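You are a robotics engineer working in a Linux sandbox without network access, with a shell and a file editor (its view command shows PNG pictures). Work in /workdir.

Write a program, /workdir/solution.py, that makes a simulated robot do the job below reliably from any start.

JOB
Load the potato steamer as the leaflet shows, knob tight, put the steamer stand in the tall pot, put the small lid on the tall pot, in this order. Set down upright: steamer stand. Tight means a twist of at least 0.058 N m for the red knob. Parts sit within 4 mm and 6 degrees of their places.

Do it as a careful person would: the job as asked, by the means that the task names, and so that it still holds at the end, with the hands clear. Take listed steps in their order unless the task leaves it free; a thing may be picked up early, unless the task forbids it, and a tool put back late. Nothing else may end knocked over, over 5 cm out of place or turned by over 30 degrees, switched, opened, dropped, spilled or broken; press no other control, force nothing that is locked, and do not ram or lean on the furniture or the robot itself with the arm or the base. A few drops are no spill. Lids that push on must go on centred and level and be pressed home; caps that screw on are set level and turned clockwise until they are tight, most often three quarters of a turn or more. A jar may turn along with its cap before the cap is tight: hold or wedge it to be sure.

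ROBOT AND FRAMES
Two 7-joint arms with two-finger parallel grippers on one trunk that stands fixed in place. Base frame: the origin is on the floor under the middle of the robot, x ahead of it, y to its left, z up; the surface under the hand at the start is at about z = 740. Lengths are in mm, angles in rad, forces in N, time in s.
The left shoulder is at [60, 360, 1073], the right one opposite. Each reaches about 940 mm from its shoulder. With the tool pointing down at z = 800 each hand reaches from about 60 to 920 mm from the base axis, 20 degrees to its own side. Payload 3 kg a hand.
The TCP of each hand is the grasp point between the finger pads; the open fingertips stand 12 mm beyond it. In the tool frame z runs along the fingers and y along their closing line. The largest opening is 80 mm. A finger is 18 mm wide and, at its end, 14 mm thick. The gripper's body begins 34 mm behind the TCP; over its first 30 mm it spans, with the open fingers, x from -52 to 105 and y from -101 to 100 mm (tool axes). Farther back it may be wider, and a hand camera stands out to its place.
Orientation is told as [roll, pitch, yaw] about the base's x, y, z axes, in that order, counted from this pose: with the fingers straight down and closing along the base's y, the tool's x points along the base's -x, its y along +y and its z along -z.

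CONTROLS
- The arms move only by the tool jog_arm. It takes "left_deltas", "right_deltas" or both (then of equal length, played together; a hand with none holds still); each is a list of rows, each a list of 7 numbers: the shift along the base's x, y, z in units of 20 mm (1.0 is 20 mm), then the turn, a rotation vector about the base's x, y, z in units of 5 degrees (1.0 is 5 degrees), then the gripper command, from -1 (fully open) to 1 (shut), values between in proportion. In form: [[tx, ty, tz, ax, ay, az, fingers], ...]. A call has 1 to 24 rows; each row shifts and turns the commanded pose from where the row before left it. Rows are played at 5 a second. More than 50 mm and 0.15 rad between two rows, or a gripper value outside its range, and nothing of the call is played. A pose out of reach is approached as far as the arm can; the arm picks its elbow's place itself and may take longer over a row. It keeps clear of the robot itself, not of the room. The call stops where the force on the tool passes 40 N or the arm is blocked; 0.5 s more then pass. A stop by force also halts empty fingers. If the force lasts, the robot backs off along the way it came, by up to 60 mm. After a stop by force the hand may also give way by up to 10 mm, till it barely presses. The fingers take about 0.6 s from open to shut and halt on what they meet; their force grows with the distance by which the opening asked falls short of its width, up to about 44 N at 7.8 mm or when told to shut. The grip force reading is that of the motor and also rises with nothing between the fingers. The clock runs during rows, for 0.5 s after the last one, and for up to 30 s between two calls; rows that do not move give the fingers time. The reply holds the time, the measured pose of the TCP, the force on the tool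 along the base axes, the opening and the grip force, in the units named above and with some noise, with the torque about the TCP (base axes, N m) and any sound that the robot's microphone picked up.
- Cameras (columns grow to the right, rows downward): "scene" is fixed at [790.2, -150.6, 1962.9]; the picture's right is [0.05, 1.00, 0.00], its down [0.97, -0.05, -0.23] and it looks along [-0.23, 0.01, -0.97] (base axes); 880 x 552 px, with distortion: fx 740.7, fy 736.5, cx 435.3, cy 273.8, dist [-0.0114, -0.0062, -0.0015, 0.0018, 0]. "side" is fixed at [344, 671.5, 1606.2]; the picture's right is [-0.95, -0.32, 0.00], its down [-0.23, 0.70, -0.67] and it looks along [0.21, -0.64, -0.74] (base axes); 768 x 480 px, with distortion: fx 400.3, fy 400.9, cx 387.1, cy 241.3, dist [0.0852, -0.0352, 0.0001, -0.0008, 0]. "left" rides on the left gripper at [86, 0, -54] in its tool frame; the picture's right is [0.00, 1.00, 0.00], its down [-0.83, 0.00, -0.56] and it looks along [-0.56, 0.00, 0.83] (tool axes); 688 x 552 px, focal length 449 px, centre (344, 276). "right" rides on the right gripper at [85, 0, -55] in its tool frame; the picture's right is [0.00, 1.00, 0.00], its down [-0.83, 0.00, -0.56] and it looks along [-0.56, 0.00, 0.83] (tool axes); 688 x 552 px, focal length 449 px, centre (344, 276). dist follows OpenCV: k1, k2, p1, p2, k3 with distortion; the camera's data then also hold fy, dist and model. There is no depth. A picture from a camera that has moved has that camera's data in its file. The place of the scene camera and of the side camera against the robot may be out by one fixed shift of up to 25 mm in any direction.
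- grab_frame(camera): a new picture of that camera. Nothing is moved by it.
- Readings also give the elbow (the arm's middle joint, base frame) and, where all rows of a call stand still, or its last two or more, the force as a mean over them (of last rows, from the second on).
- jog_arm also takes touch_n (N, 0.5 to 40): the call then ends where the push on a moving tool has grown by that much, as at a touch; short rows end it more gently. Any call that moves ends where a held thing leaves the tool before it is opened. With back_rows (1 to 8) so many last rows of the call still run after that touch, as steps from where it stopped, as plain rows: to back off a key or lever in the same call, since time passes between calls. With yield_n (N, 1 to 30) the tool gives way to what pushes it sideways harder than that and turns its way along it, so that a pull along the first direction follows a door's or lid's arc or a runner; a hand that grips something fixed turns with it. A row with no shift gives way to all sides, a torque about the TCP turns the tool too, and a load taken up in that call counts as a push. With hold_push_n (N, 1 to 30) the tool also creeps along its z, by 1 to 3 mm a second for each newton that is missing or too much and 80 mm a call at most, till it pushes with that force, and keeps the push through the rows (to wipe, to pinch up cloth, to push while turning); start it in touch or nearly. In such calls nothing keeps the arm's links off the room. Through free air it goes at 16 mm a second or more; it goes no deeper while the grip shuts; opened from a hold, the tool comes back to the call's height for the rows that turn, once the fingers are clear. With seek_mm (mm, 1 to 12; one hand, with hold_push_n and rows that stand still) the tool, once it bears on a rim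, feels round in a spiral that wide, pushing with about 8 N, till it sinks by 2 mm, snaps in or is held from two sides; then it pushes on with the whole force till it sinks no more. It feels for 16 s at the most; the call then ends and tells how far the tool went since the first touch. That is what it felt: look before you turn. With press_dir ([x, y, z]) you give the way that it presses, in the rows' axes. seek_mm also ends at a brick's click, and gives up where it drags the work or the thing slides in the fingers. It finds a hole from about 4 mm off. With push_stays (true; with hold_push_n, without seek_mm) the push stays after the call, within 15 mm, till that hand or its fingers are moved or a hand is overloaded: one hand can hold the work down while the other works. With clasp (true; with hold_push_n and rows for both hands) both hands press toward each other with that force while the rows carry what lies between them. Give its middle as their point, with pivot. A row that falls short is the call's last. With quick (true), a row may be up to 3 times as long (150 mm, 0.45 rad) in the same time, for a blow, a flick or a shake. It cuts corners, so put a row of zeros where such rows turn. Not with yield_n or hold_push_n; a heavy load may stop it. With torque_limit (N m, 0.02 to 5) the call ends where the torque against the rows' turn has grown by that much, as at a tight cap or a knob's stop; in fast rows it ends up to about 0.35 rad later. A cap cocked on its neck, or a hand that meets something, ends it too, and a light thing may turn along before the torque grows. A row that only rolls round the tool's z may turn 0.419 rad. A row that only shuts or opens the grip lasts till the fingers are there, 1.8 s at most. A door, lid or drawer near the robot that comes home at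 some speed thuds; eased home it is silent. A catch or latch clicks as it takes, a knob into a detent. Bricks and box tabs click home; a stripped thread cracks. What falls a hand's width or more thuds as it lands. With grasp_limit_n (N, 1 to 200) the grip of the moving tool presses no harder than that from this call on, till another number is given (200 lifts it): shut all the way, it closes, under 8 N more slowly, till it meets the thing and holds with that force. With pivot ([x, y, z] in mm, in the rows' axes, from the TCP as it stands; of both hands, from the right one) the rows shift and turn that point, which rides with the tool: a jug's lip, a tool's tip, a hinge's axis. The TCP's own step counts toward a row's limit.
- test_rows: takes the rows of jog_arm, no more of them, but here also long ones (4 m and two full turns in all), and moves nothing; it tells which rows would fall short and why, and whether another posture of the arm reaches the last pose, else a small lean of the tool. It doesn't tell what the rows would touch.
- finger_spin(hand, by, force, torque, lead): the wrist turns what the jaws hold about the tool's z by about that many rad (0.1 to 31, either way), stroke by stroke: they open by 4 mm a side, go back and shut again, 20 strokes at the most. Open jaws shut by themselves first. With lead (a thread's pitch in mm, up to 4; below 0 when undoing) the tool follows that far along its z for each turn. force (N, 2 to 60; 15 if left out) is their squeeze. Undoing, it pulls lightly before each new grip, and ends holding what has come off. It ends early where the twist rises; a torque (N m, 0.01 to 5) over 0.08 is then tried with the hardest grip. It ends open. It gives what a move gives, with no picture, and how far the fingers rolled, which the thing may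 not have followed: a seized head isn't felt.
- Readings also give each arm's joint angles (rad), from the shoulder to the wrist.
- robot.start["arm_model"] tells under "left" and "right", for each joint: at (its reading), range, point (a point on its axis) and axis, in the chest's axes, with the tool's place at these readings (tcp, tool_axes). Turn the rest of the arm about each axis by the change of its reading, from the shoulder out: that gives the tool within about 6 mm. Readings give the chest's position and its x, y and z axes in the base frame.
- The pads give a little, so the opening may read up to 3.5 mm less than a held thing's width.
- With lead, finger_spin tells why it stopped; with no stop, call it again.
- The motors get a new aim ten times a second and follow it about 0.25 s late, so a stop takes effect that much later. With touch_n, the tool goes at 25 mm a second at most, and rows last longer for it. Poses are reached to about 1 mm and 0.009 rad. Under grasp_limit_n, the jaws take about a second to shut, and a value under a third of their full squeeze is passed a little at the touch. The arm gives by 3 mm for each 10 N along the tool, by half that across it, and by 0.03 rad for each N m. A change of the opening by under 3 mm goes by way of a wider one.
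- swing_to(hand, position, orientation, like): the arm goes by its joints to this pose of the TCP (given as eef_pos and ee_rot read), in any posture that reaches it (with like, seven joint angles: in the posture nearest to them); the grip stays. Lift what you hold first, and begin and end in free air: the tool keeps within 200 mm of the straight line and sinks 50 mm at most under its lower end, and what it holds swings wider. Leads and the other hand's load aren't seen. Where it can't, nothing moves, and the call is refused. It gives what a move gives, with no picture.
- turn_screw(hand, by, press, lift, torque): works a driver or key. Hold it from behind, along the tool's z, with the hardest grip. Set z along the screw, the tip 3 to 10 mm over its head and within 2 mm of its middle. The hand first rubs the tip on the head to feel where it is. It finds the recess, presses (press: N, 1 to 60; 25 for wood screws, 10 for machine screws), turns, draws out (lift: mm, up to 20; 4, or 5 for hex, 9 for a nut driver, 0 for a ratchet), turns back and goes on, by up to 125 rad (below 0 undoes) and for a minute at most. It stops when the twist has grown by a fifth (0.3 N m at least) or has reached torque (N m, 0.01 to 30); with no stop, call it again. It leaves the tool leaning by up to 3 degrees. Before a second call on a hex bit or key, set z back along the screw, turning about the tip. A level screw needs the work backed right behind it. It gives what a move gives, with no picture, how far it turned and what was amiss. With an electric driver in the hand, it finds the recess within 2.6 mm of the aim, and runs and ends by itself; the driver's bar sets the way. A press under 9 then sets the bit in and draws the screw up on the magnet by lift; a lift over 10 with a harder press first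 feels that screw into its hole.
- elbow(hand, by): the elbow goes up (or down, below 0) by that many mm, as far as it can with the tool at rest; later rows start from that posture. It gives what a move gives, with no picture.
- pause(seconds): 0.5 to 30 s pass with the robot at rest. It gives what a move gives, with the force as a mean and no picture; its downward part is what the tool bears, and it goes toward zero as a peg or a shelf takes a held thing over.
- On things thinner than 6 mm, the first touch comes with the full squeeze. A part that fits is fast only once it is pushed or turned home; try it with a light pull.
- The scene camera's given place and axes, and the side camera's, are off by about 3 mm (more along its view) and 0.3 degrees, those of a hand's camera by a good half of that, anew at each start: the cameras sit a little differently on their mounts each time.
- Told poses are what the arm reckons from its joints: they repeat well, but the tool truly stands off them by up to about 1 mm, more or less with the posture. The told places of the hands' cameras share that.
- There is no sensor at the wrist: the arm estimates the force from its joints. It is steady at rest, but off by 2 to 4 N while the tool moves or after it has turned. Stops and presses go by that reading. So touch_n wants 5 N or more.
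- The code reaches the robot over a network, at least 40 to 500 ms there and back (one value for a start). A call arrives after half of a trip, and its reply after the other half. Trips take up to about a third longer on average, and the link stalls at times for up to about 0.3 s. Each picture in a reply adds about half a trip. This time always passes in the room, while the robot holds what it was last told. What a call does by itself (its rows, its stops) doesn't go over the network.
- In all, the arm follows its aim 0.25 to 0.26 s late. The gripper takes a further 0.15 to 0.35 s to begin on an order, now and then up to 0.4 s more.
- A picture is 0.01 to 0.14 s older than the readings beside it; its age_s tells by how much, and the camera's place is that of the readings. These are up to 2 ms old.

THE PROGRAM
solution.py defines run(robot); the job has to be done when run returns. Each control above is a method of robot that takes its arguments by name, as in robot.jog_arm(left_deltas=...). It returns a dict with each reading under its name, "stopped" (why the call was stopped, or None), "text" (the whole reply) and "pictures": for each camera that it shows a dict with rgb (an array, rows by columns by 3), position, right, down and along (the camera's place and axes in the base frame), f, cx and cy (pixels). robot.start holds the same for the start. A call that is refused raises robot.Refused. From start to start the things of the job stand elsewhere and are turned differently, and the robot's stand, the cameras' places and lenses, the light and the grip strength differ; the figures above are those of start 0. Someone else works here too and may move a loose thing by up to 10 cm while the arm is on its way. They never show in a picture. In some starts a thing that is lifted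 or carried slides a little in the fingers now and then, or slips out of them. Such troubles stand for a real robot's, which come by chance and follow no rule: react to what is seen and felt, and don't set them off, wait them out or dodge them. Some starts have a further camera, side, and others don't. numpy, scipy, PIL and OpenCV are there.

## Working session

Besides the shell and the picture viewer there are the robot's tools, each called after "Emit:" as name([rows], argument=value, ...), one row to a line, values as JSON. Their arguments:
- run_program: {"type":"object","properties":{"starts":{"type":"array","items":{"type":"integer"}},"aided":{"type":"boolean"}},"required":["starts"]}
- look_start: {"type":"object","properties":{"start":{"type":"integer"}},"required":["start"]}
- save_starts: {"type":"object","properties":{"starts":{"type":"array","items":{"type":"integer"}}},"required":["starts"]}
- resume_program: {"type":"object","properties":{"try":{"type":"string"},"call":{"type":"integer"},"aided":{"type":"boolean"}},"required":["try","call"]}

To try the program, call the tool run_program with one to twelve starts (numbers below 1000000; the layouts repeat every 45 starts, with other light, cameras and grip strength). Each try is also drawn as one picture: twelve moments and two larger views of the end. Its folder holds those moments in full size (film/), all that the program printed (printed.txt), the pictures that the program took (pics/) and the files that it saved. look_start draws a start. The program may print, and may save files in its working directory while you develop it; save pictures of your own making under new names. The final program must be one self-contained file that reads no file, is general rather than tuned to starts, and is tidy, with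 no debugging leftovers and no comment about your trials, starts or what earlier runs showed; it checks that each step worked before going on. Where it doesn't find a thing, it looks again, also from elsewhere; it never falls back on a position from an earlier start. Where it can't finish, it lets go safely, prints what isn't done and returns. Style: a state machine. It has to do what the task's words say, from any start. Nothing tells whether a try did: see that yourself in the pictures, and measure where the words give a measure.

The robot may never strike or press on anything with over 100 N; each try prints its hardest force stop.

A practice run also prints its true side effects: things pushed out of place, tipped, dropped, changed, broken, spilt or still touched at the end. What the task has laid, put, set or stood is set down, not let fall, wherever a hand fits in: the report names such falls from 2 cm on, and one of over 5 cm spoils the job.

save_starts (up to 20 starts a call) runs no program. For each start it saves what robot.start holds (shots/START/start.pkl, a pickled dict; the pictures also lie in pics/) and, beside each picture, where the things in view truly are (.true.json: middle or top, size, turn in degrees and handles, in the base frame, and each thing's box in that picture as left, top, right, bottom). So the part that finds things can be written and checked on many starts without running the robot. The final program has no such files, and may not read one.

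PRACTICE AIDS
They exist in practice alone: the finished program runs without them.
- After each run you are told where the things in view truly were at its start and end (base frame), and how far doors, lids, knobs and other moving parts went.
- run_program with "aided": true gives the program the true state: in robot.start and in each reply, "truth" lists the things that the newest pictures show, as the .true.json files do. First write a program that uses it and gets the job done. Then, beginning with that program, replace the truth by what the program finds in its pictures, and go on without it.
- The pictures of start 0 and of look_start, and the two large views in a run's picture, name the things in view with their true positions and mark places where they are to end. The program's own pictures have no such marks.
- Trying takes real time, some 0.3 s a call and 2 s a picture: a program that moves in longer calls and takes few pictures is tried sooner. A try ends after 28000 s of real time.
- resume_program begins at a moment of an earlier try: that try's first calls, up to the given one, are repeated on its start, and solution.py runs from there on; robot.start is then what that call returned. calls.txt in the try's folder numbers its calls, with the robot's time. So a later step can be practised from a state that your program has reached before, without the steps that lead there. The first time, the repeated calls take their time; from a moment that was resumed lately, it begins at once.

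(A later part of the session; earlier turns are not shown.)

View /workdir/v/a.png

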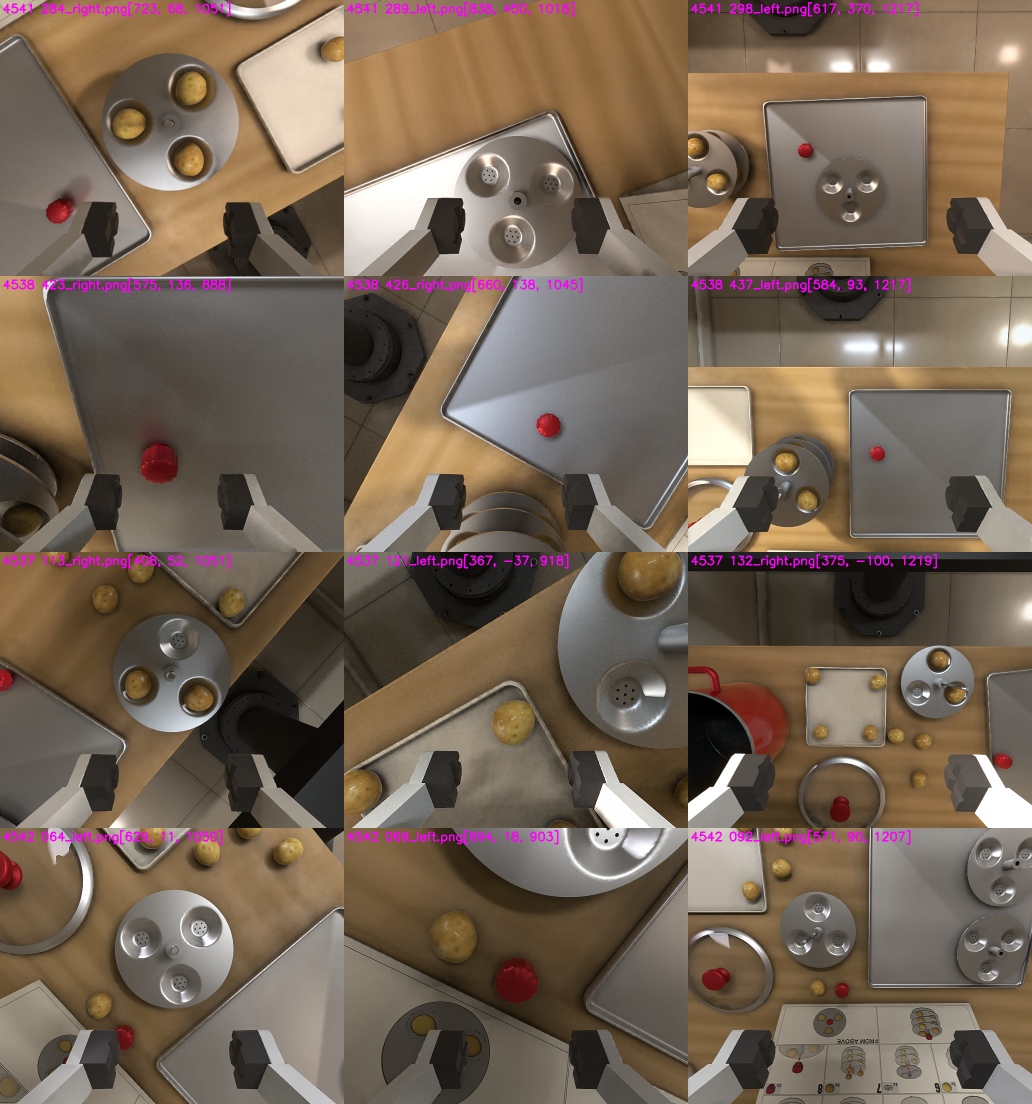

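Emit:
run_program(starts=[4590,4591,4592,4593,4594,4595,4596,4597,4598])

```text
start 4590: the program ran to its end; ended at 967 s after 472 calls; force stops 0; side effects: none; picture: runs/046_start4590/film.png
truly, at the start (base frame, mm): steamer stand middle [603.0, 8.0, 819.0], turned -86.0 degrees; steaming plate middle [513.0, 361.0, 765.0], turned -92.0 degrees; scrubbed potato middle [489.0, 48.0, 754.0], turned 27.0 degrees; scrubbed potato middle [447.0, -10.0, 754.0], turned 105.0 degrees; scrubbed potato middle [445.0, -127.0, 758.0], turned 149.0 degrees; steaming plate middle [470.0, 191.0, 765.0], turned -90.0 degrees; scrubbed potato middle [757.0, 23.0, 754.0], turned -70.0 degrees; scrubbed potato middle [704.0, 32.0, 754.0], turned 179.0 degrees; scrubbed potato middle [404.0, -217.0, 754.0], turned 7.0 degrees; steaming plate middle [681.0, 183.0, 765.0], turned 83.0 degrees; scrubbed potato middle [501.0, -120.0, 758.0], turned -169.0 degrees; scrubbed potato middle [454.0, -276.0, 754.0], turned -8.0 degrees; scrubbed potato middle [532.0, -230.0, 758.0], turned 83.0 degrees; red knob middle [431.0, 46.0, 753.0], turned -174.0 degrees; tall pot middle [549.0, -470.0, 824.0], turned -129.0 degrees; small lid middle [705.0, -190.0, 771.0], turned 1.0 degrees
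truly, at the end (base frame, mm): steamer stand middle [547.0, -470.0, 823.0], turned -120.0 degrees; steaming plate middle [547.0, -470.0, 869.0], turned -62.0 degrees; scrubbed potato middle [582.0, -451.0, 822.0], turned -23.0 degrees; scrubbed potato middle [546.0, -512.0, 864.0], turned 74.0 degrees; scrubbed potato middle [546.0, -514.0, 823.0], turned 129.0 degrees; steaming plate middle [547.0, -470.0, 827.0], turned -61.0 degrees; scrubbed potato middle [513.0, -447.0, 781.0], turned -70.0 degrees; scrubbed potato middle [587.0, -451.0, 781.0], turned 136.0 degrees; scrubbed potato middle [584.0, -451.0, 864.0], turned 81.0 degrees; steaming plate middle [547.0, -470.0, 785.0], turned 57.0 degrees; scrubbed potato middle [546.0, -515.0, 781.0], turned 78.0 degrees; scrubbed potato middle [509.0, -445.0, 822.0], turned 11.0 degrees; scrubbed potato middle [509.0, -448.0, 864.0], turned 116.0 degrees; red knob middle [547.0, -470.0, 903.0], turned 176.0 degrees; tall pot middle [549.0, -470.0, 824.0], turned -129.0 degrees; small lid middle [550.0, -470.0, 932.0], turned 1.0 degrees
The knob is tight, with a twist of about 0.16 N m.
The steamer is loaded and in the pot, and the lid is on.

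start 4591: the program ran to its end; ended at 796 s after 423 calls; force stops 0; side effects: none; picture: runs/046_start4591/film.png
truly, at the start (base frame, mm): steamer stand middle [591.0, 64.0, 819.0], turned 17.0 degrees; steaming plate middle [460.0, 415.0, 765.0], turned -90.0 degrees; scrubbed potato middle [443.0, -60.0, 758.0], turned -177.0 degrees; scrubbed potato middle [424.0, -4.0, 754.0], turned -153.0 degrees; scrubbed potato middle [358.0, -148.0, 754.0], turned -114.0 degrees; steaming plate middle [460.0, 245.0, 765.0], turned -90.0 degrees; scrubbed potato middle [412.0, 102.0, 754.0], turned -174.0 degrees; scrubbed potato middle [460.0, -125.0, 758.0], turned -82.0 degrees; scrubbed potato middle [521.0, -187.0, 758.0], turned 67.0 degrees; steaming plate middle [620.0, 415.0, 765.0], turned -90.0 degrees; scrubbed potato middle [360.0, -13.0, 754.0], turned 112.0 degrees; scrubbed potato middle [377.0, -230.0, 754.0], turned -67.0 degrees; scrubbed potato middle [711.0, 78.0, 754.0], turned -20.0 degrees; red knob middle [683.0, 205.0, 757.0], turned -101.0 degrees; tall pot middle [568.0, -365.0, 824.0], turned -98.0 degrees; small lid middle [670.0, -140.0, 771.0], turned -90.0 degrees
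truly, at the end (base frame, mm): steamer stand middle [568.0, -367.0, 823.0], turned -14.0 degrees; steaming plate middle [569.0, -366.0, 869.0], turned -60.0 degrees; scrubbed potato middle [532.0, -342.0, 780.0], turned -169.0 degrees; scrubbed potato middle [531.0, -343.0, 823.0], turned -115.0 degrees; scrubbed potato middle [607.0, -344.0, 823.0], turned -142.0 degrees; steaming plate middle [568.0, -366.0, 785.0], turned -60.0 degrees; scrubbed potato middle [567.0, -412.0, 781.0], turned 154.0 degrees; scrubbed potato middle [569.0, -409.0, 864.0], turned -144.0 degrees; scrubbed potato middle [604.0, -343.0, 864.0], turned 38.0 degrees; steaming plate middle [569.0, -366.0, 827.0], turned 179.0 degrees; scrubbed potato middle [533.0, -346.0, 865.0], turned 73.0 degrees; scrubbed potato middle [603.0, -346.0, 780.0], turned -51.0 degrees; red knob middle [568.0, -367.0, 903.0], turned -146.0 degrees; tall pot middle [568.0, -365.0, 824.0], turned -98.0 degrees; small lid middle [568.0, -366.0, 932.0], turned -90.0 degrees
The knob is tight, with a twist of about 0.17 N m.
The steamer is loaded and in the pot, and the lid is on.

start 4592: the program ran to its end; ended at 995 s after 485 calls; force stops 0; side effects: none; picture: runs/046_start4592/film.png
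truly, at the start (base frame, mm): steamer stand middle [448.0, 65.0, 819.0], turned -100.0 degrees; steaming plate middle [360.0, 415.0, 765.0], turned -90.0 degrees; scrubbed potato middle [369.0, -59.0, 758.0], turned 145.0 degrees; scrubbed potato middle [308.0, -125.0, 758.0], turned 137.0 degrees; scrubbed potato middle [423.0, -116.0, 758.0], turned 80.0 degrees; steaming plate middle [324.0, 254.0, 765.0], turned -90.0 degrees; scrubbed potato middle [257.0, -32.0, 754.0], turned 97.0 degrees; scrubbed potato middle [260.0, -189.0, 754.0], turned -101.0 degrees; scrubbed potato middle [360.0, -177.0, 758.0], turned -35.0 degrees; steaming plate middle [520.0, 415.0, 765.0], turned -90.0 degrees; scrubbed potato middle [587.0, 7.0, 754.0], turned -2.0 degrees; scrubbed potato middle [583.0, 66.0, 754.0], turned 24.0 degrees; scrubbed potato middle [330.0, 67.0, 754.0], turned -166.0 degrees; red knob middle [254.0, 381.0, 753.0], turned 54.0 degrees; tall pot middle [434.0, -429.0, 824.0], turned -146.0 degrees; small lid middle [650.0, -148.0, 771.0], turned -3.0 degrees
truly, at the end (base frame, mm): steamer stand middle [435.0, -428.0, 823.0], turned -122.0 degrees; steaming plate middle [434.0, -428.0, 869.0], turned -168.0 degrees; scrubbed potato middle [444.0, -470.0, 822.0], turned 117.0 degrees; scrubbed potato middle [467.0, -400.0, 823.0], turned 145.0 degrees; scrubbed potato middle [393.0, -414.0, 864.0], turned 58.0 degrees; steaming plate middle [435.0, -429.0, 785.0], turned -170.0 degrees; scrubbed potato middle [467.0, -400.0, 864.0], turned 117.0 degrees; scrubbed potato middle [443.0, -471.0, 780.0], turned -143.0 degrees; scrubbed potato middle [443.0, -471.0, 864.0], turned -127.0 degrees; steaming plate middle [434.0, -428.0, 827.0],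 turned -169.0 degrees; scrubbed potato middle [393.0, -414.0, 781.0], turned -44.0 degrees; scrubbed potato middle [468.0, -401.0, 781.0], turned 2.0 degrees; scrubbed potato middle [393.0, -412.0, 823.0], turned 172.0 degrees; red knob middle [435.0, -428.0, 903.0], turned -163.0 degrees; tall pot middle [434.0, -429.0, 824.0], turned -146.0 degrees; small lid middle [434.0, -429.0, 932.0], turned -3.0 degrees
The knob is tight, with a twist of about 0.21 N m.
The steamer is loaded and in the pot, and the lid is on.

start 4593: the program ran to its end; ended at 919 s after 434 calls; force stops 0; side effects: none; picture: runs/046_start4593/film.png
truly, at the start (base frame, mm): steamer stand middle [701.0, -54.0, 819.0], turned -86.0 degrees; steaming plate middle [589.0, 306.0, 765.0], turned -88.0 degrees; scrubbed potato middle [596.0, -206.0, 758.0], turned -115.0 degrees; scrubbed potato middle [507.0, -216.0, 754.0], turned 47.0 degrees; scrubbed potato middle [568.0, -30.0, 754.0], turned 41.0 degrees; steaming plate middle [597.0, 136.0, 765.0], turned -88.0 degrees; scrubbed potato middle [508.0, -25.0, 754.0], turned -172.0 degrees; scrubbed potato middle [552.0, -285.0, 758.0], turned -154.0 degrees; scrubbed potato middle [593.0, -101.0, 754.0], turned -91.0 degrees; steaming plate middle [758.0, 322.0, 765.0], turned -176.0 degrees; scrubbed potato middle [545.0, -413.0, 754.0], turned -60.0 degrees; scrubbed potato middle [826.0, -69.0, 754.0], turned 162.0 degrees; scrubbed potato middle [614.0, -336.0, 754.0], turned -58.0 degrees; red knob middle [799.0, 161.0, 757.0], turned -147.0 degrees; tall pot middle [721.0, -516.0, 824.0], turned -179.0 degrees; small lid middle [820.0, -240.0, 771.0], turned -90.0 degrees
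truly, at the end (base frame, mm): steamer stand middle [723.0, -516.0, 823.0], turned -120.0 degrees; steaming plate middle [723.0, -516.0, 827.0], turned -179.0 degrees; scrubbed potato middle [762.0, -493.0, 822.0], turned -70.0 degrees; scrubbed potato middle [687.0, -495.0, 822.0], turned 142.0 degrees; scrubbed potato middle [724.0, -559.0, 781.0], turned -2.0 degrees; steaming plate middle [723.0, -516.0, 785.0], turned -59.0 degrees; scrubbed potato middle [725.0, -560.0, 864.0], turned 89.0 degrees; scrubbed potato middle [686.0, -496.0, 864.0], turned 174.0 degrees; scrubbed potato middle [684.0, -496.0, 781.0], turned -125.0 degrees; steaming plate middle [723.0, -516.0, 869.0], turned -59.0 degrees; scrubbed potato middle [725.0, -561.0, 822.0], turned -143.0 degrees; scrubbed potato middle [758.0, -494.0, 781.0], turned 59.0 degrees; scrubbed potato middle [757.0, -494.0, 864.0], turned -44.0 degrees; red knob middle [723.0, -516.0, 903.0], turned 117.0 degrees; tall pot middle [721.0, -516.0, 824.0], turned -179.0 degrees; small lid middle [722.0, -514.0, 932.0], turned -90.0 degrees
The knob is tight, with a twist of about 0.14 N m.
The steamer is loaded and in the pot, and the lid is on.

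start 4594: the program ran to its end; ended at 1007 s after 547 calls; force stops 0; side effects: none; picture: runs/046_start4594/film.png
truly, at the start (base frame, mm): steamer stand middle [653.0, 48.0, 819.0], turned 5.0 degrees; steaming plate middle [446.0, 422.0, 765.0], turned -88.0 degrees; scrubbed potato middle [367.0, 21.0, 754.0], turned 176.0 degrees; scrubbed potato middle [439.0, 30.0, 754.0], turned -70.0 degrees; scrubbed potato middle [405.0, -134.0, 758.0], turned -99.0 degrees; steaming plate middle [450.0, 252.0, 765.0], turned -88.0 degrees; scrubbed potato middle [375.0, 127.0, 754.0], turned -38.0 degrees; scrubbed potato middle [356.0, -189.0, 754.0], turned -5.0 degrees; scrubbed potato middle [460.0, -177.0, 758.0], turned -35.0 degrees; steaming plate middle [605.0, 426.0, 765.0], turned -88.0 degrees; scrubbed potato middle [512.0, -73.0, 758.0], turned 12.0 degrees; scrubbed potato middle [512.0, -125.0, 758.0], turned 59.0 degrees; scrubbed potato middle [540.0, 41.0, 754.0], turned 176.0 degrees; red knob middle [566.0, 290.0, 757.0], turned 109.0 degrees; tall pot middle [559.0, -400.0, 824.0], turned -13.0 degrees; small lid middle [670.0, -140.0, 771.0], turned -90.0 degrees
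truly, at the end (base frame, mm): steamer stand middle [557.0, -402.0, 823.0], turned -57.0 degrees; steaming plate middle [558.0, -402.0, 869.0], turned -95.0 degrees; scrubbed potato middle [601.0, -406.0, 864.0], turned 145.0 degrees; scrubbed potato middle [539.0, -362.0, 864.0], turned -137.0 degrees; scrubbed potato middle [600.0, -406.0, 823.0], turned -151.0 degrees; steaming plate middle [558.0, -402.0, 785.0], turned -98.0 degrees; scrubbed potato middle [534.0, -438.0, 864.0], turned -160.0 degrees; scrubbed potato middle [541.0, -362.0, 781.0], turned 61.0 degrees; scrubbed potato middle [540.0, -363.0, 823.0], turned -35.0 degrees; steaming plate middle [558.0, -401.0, 827.0], turned -96.0 degrees; scrubbed potato middle [532.0, -435.0, 780.0], turned -24.0 degrees; scrubbed potato middle [532.0, -435.0, 822.0], turned -48.0 degrees; scrubbed potato middle [599.0, -408.0, 781.0], turned 161.0 degrees; red knob middle [557.0, -402.0, 903.0], turned 53.0 degrees; tall pot middle [559.0, -400.0, 824.0], turned -13.0 degrees; small lid middle [561.0, -401.0, 932.0], turned -90.0 degrees
Could not take the knob: the fingers shut to 0 mm, not 29 mm.
The knob is tight, with a twist of about 0.33 N m.
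The steamer is loaded and in the pot, and the lid is on.

start 4595: the program ran to its end; ended at 1007 s after 467 calls; force stops 0; side effects: none; picture: runs/046_start4595/film.png
truly, at the start (base frame, mm): steamer stand middle [695.0, 60.0, 819.0], turned -90.0 degrees; steaming plate middle [594.0, 424.0, 765.0], turned -89.0 degrees; scrubbed potato middle [517.0, 41.0, 754.0], turned -16.0 degrees; scrubbed potato middle [653.0, -135.0, 758.0], turned 109.0 degrees; scrubbed potato middle [563.0, -163.0, 758.0], turned -177.0 degrees; steaming plate middle [597.0, 254.0, 765.0], turned -89.0 degrees; scrubbed potato middle [670.0, -74.0, 758.0], turned -3.0 degrees; scrubbed potato middle [528.0, 132.0, 754.0], turned 3.0 degrees; scrubbed potato middle [575.0, 25.0, 754.0], turned 79.0 degrees; steaming plate middle [761.0, 387.0, 765.0], turned -178.0 degrees; scrubbed potato middle [793.0, 100.0, 754.0], turned 125.0 degrees; scrubbed potato middle [856.0, 75.0, 754.0], turned 75.0 degrees; scrubbed potato middle [503.0, -171.0, 754.0], turned 86.0 degrees; red knob middle [728.0, 150.0, 753.0], turned -102.0 degrees; tall pot middle [689.0, -404.0, 824.0], turned 161.0 degrees; small lid middle [820.0, -140.0, 771.0], turned -90.0 degrees
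truly, at the end (base frame, mm): steamer stand middle [688.0, -405.0, 823.0], turned -81.0 degrees; steaming plate middle [689.0, -404.0, 869.0], turned -23.0 degrees; scrubbed potato middle [706.0, -366.0, 864.0], turned 54.0 degrees; scrubbed potato middle [648.0, -410.0, 864.0], turned -165.0 degrees; scrubbed potato middle [713.0, -439.0, 864.0], turned 89.0 degrees; steaming plate middle [689.0, -404.0, 785.0], turned -23.0 degrees; scrubbed potato middle [646.0, -412.0, 822.0], turned -6.0 degrees; scrubbed potato middle [718.0, -437.0, 823.0], turned -59.0 degrees; scrubbed potato middle [707.0, -365.0, 781.0], turned 117.0 degrees; steaming plate middle [689.0, -404.0, 827.0], turned -23.0 degrees; scrubbed potato middle [716.0, -440.0, 781.0], turned 162.0 degrees; scrubbed potato middle [648.0, -410.0, 780.0], turned 122.0 degrees; scrubbed potato middle [703.0, -366.0, 822.0], turned 98.0 degrees; red knob middle [688.0, -405.0, 903.0], turned -128.0 degrees; tall pot middle [689.0, -404.0, 824.0], turned 161.0 degrees; small lid middle [691.0, -402.0, 936.0], turned -40.0 degrees
The knob is tight, with a twist of about 0.10 N m.
The steamer is loaded and in the pot, and the lid is on.

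start 4596: the program ran to its end; ended at 834 s after 457 calls; force stops 0; side effects: none; picture: runs/046_start4596/film.png
truly, at the start (base frame, mm): steamer stand middle [555.0, 52.0, 819.0], turned -93.0 degrees; steaming plate middle [460.0, 415.0, 765.0], turned -90.0 degrees; scrubbed potato middle [382.0, 72.0, 754.0], turned 111.0 degrees; scrubbed potato middle [389.0, -248.0, 754.0], turned 7.0 degrees; scrubbed potato middle [537.0, -256.0, 754.0], turned 8.0 degrees; steaming plate middle [460.0, 245.0, 765.0], turned -90.0 degrees; scrubbed potato middle [460.0, -73.0, 758.0], turned -129.0 degrees; scrubbed potato middle [351.0, -105.0, 754.0], turned 102.0 degrees; scrubbed potato middle [417.0, -157.0, 758.0], turned 66.0 degrees; steaming plate middle [620.0, 415.0, 765.0], turned -90.0 degrees; scrubbed potato middle [527.0, -145.0, 758.0], turned 128.0 degrees; scrubbed potato middle [665.0, 20.0, 754.0], turned 145.0 degrees; scrubbed potato middle [406.0, -3.0, 754.0], turned -152.0 degrees; red knob middle [635.0, 209.0, 757.0], turned 34.0 degrees; tall pot middle [560.0, -434.0, 824.0], turned 97.0 degrees; small lid middle [692.0, -156.0, 771.0], turned 8.0 degrees
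truly, at the end (base frame, mm): steamer stand middle [560.0, -433.0, 823.0], turned -112.0 degrees; steaming plate middle [560.0, -434.0, 869.0], turned -168.0 degrees; scrubbed potato middle [516.0, -423.0, 781.0], turned 80.0 degrees; scrubbed potato middle [569.0, -475.0, 823.0], turned -55.0 degrees; scrubbed potato middle [518.0, -421.0, 864.0], turned 51.0 degrees; steaming plate middle [560.0, -434.0, 785.0], turned -165.0 degrees; scrubbed potato middle [591.0, -403.0, 781.0], turned -78.0 degrees; scrubbed potato middle [592.0, -406.0, 864.0], turned 77.0 degrees; scrubbed potato middle [516.0, -423.0, 823.0], turned 112.0 degrees; steaming plate middle [560.0, -434.0, 827.0], turned -166.0 degrees; scrubbed potato middle [571.0, -476.0, 864.0], turned 65.0 degrees; scrubbed potato middle [572.0, -476.0, 781.0], turned 115.0 degrees; scrubbed potato middle [590.0, -405.0, 823.0], turned -169.0 degrees; red knob middle [560.0, -433.0, 903.0], turned 2.0 degrees; tall pot middle [560.0, -434.0, 824.0], turned 97.0 degrees; small lid middle [562.0, -434.0, 932.0], turned 8.0 degrees
The knob is tight, with a twist of about 0.24 N m.
Could not take the lid: the fingers shut to 0 mm, not 39 mm.
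The steamer is loaded and in the pot, and the lid is on.

start 4597: the program ran to its end; ended at 1410 s after 635 calls; force stops 0; side effects: none; picture: runs/046_start4597/film.png
truly, at the start (base frame, mm): steamer stand middle [736.0, 26.0, 819.0], turned -79.0 degrees; steaming plate middle [610.0, 365.0, 765.0], turned -90.0 degrees; scrubbed potato middle [522.0, -45.0, 754.0], turned -81.0 degrees; scrubbed potato middle [509.0, -203.0, 754.0], turned 148.0 degrees; scrubbed potato middle [508.0, -306.0, 754.0], turned 91.0 degrees; steaming plate middle [610.0, 195.0, 765.0], turned -90.0 degrees; scrubbed potato middle [576.0, 52.0, 754.0], turned -38.0 degrees; scrubbed potato middle [514.0, 42.0, 754.0], turned 12.0 degrees; scrubbed potato middle [569.0, -236.0, 758.0], turned 101.0 degrees; steaming plate middle [770.0, 365.0, 765.0], turned -90.0 degrees; scrubbed potato middle [783.0, -342.0, 754.0], turned -176.0 degrees; scrubbed potato middle [835.0, 7.0, 754.0], turned 93.0 degrees; scrubbed potato middle [627.0, -33.0, 754.0], turned -103.0 degrees; red knob middle [744.0, 152.0, 757.0], turned -17.0 degrees; tall pot middle [641.0, -457.0, 824.0], turned -2.0 degrees; small lid middle [820.0, -190.0, 771.0], turned -90.0 degrees
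truly, at the end (base frame, mm): steamer stand middle [642.0, -458.0, 823.0], turned -88.0 degrees; steaming plate middle [642.0, -458.0, 869.0], turned -26.0 degrees; scrubbed potato middle [663.0, -499.0, 823.0], turned -167.0 degrees; scrubbed potato middle [601.0, -461.0, 864.0], turned -113.0 degrees; scrubbed potato middle [602.0, -459.0, 823.0], turned -127.0 degrees; steaming plate middle [643.0, -458.0, 785.0], turned -27.0 degrees; scrubbed potato middle [662.0, -417.0, 780.0], turned -2.0 degrees; scrubbed potato middle [658.0, -418.0, 865.0], turned 53.0 degrees; scrubbed potato middle [667.0, -492.0, 864.0], turned -68.0 degrees; steaming plate middle [642.0, -458.0, 827.0], turned -151.0 degrees; scrubbed potato middle [665.0, -492.0, 780.0], turned 13.0 degrees; scrubbed potato middle [600.0, -462.0, 780.0], turned 19.0 degrees; scrubbed potato middle [663.0, -422.0, 823.0], turned 95.0 degrees; red knob middle [642.0, -458.0, 903.0], turned 111.0 degrees; tall pot middle [641.0, -457.0, 824.0], turned -2.0 degrees; small lid middle [641.0, -456.0, 932.0], turned -60.0 degrees
Could not take a potato: the potato is not where it was expected.
Could not check what is on the stand: the stand is not where it was expected.
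Could not take a plate: the fingers shut to 0 mm, not 18 mm.
The knob is tight, with a twist of about 0.15 N m.
The steamer is loaded and in the pot, and the lid is on.

start 4598: the program ran to its end; ended at 894 s after 483 calls; force stops 0; side effects: none; picture: runs/046_start4598/film.png
truly, at the start (base frame, mm): steamer stand middle [645.0, 60.0, 819.0], turned -90.0 degrees; steaming plate middle [559.0, 403.0, 765.0], turned -92.0 degrees; scrubbed potato middle [679.0, -105.0, 754.0], turned -128.0 degrees; scrubbed potato middle [474.0, 33.0, 754.0], turned 58.0 degrees; scrubbed potato middle [468.0, 105.0, 754.0], turned -1.0 degrees; steaming plate middle [552.0, 233.0, 765.0], turned -92.0 degrees; scrubbed potato middle [542.0, 39.0, 754.0], turned 161.0 degrees; scrubbed potato middle [452.0, -159.0, 754.0], turned 105.0 degrees; scrubbed potato middle [499.0, -237.0, 754.0], turned 174.0 degrees; steaming plate middle [720.0, 428.0, 765.0], turned 177.0 degrees; scrubbed potato middle [797.0, 93.0, 754.0], turned 145.0 degrees; scrubbed potato middle [777.0, 12.0, 754.0], turned -103.0 degrees; scrubbed potato middle [478.0, -25.0, 754.0], turned -165.0 degrees; red knob middle [751.0, 230.0, 757.0], turned -155.0 degrees; tall pot middle [698.0, -431.0, 824.0], turned 105.0 degrees; small lid middle [814.0, -141.0, 771.0], turned 89.0 degrees
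truly, at the end (base frame, mm): steamer stand middle [698.0, -429.0, 823.0], turned -120.0 degrees; steaming plate middle [698.0, -429.0, 827.0], turned -59.0 degrees; scrubbed potato middle [736.0, -407.0, 864.0], turned 141.0 degrees; scrubbed potato middle [699.0, -473.0, 823.0], turned 1.0 degrees; scrubbed potato middle [736.0, -406.0, 823.0], turned -24.0 degrees; steaming plate middle [698.0, -430.0, 785.0], turned -60.0 degrees; scrubbed potato middle [663.0, -409.0, 781.0], turned 131.0 degrees; scrubbed potato middle [699.0, -471.0, 864.0], turned 44.0 degrees; scrubbed potato middle [661.0, -411.0, 864.0], turned -146.0 degrees; steaming plate middle [698.0, -429.0, 869.0], turned -57.0 degrees; scrubbed potato middle [735.0, -408.0, 781.0], turned -15.0 degrees; scrubbed potato middle [696.0, -472.0, 781.0], turned -74.0 degrees; scrubbed potato middle [658.0, -407.0, 822.0], turned 84.0 degrees; red knob middle [698.0, -429.0, 903.0], turned 145.0 degrees; tall pot middle [698.0, -431.0, 824.0], turned 105.0 degrees; small lid middle [697.0, -430.0, 932.0], turned 119.0 degrees
The knob is tight, with a twist of about 0.21 N m.
The steamer is loaded and in the pot, and the lid is on.
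```

```bash
cd /workdir; ls runs | tail -15; ls runs/046_start4595 runs/046_start4595/film; ls runs/046_start4595/pics | tail -30; cat runs/046_start4595/printed.txt; tail -50 runs/046_start4595/calls.txt | cut -c1-260
```

```text
045_start4539
045_start4540
045_start4541
045_start4542
045_start4543
045_start4544
046_start4590
046_start4591
046_start4592
046_start4593
046_start4594
046_start4595
046_start4596
046_start4597
046_start4598
runs/046_start4595:
calls.txt
film
film.png
pics
printed.txt
solution.py

runs/046_start4595/film:
00_0s.png
01_58s.png
02_97s.png
03_122s.png
04_170s.png
05_241s.png
06_334s.png
07_462s.png
08_638s.png
09_750s.png
10_884s.png
11_1007s.png
437_left.json
437_left.png
440_left.json
440_left.png
443_left.json
443_left.png
446_left.json
446_left.png
450_left.json
450_left.png
453_left.json
453_left.png
460_left.json
460_left.png
470_left.json
470_left.png
476_right.json
476_right.png
479_right.json
479_right.png
494_left.json
494_left.png
502_right.json
502_right.png
506_right.json
506_right.png
514_right.json
514_right.png
520_right.json
520_right.png
The knob is tight, with a twist of about 0.10 N m.
The steamer is loaded and in the pot, and the lid is on.
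418 875.3 s pause
419 875.7 s grab_frame
420 881.2 s jog_arm
421 884.4 s jog_arm
422 886.1 s swing_to
423 887.5 s pause
424 887.8 s grab_frame
425 891.5 s jog_arm
426 892.9 s pause
427 893.2 s grab_frame
428 895.0 s jog_arm
429 896.8 s jog_arm
430 899.5 s jog_arm
431 901.2 s jog_arm
432 903.1 s jog_arm
433 908.8 s jog_arm
434 914.4 s jog_arm
435 920.1 s jog_arm
436 925.7 s jog_arm
437 931.4 s jog_arm
438 935.2 s jog_arm
439 939.9 s jog_arm
440 941.2 s pause
441 941.5 s grab_frame
442 947.2 s jog_arm
443 948.3 s jog_arm
444 954.0 s jog_arm
445 957.6 s jog_arm
446 961.7 s jog_arm
447 965.7 s jog_arm
448 967.1 s pause
449 967.4 s grab_frame
450 970.5 s jog_arm
451 971.5 s jog_arm
452 972.9 s pause
453 973.2 s grab_frame
454 978.7 s jog_arm
455 980.7 s jog_arm
456 982.9 s jog_arm
457 988.5 s jog_arm
458 989.8 s jog_arm
459 991.2 s pause
460 991.5 s grab_frame
461 993.2 s jog_arm
462 995.5 s jog_arm
463 998.9 s jog_arm
464 1002.0 s jog_arm
465 1003.3 s pause
466 1003.7 s grab_frame
467 1006.9 s jog_arm
```

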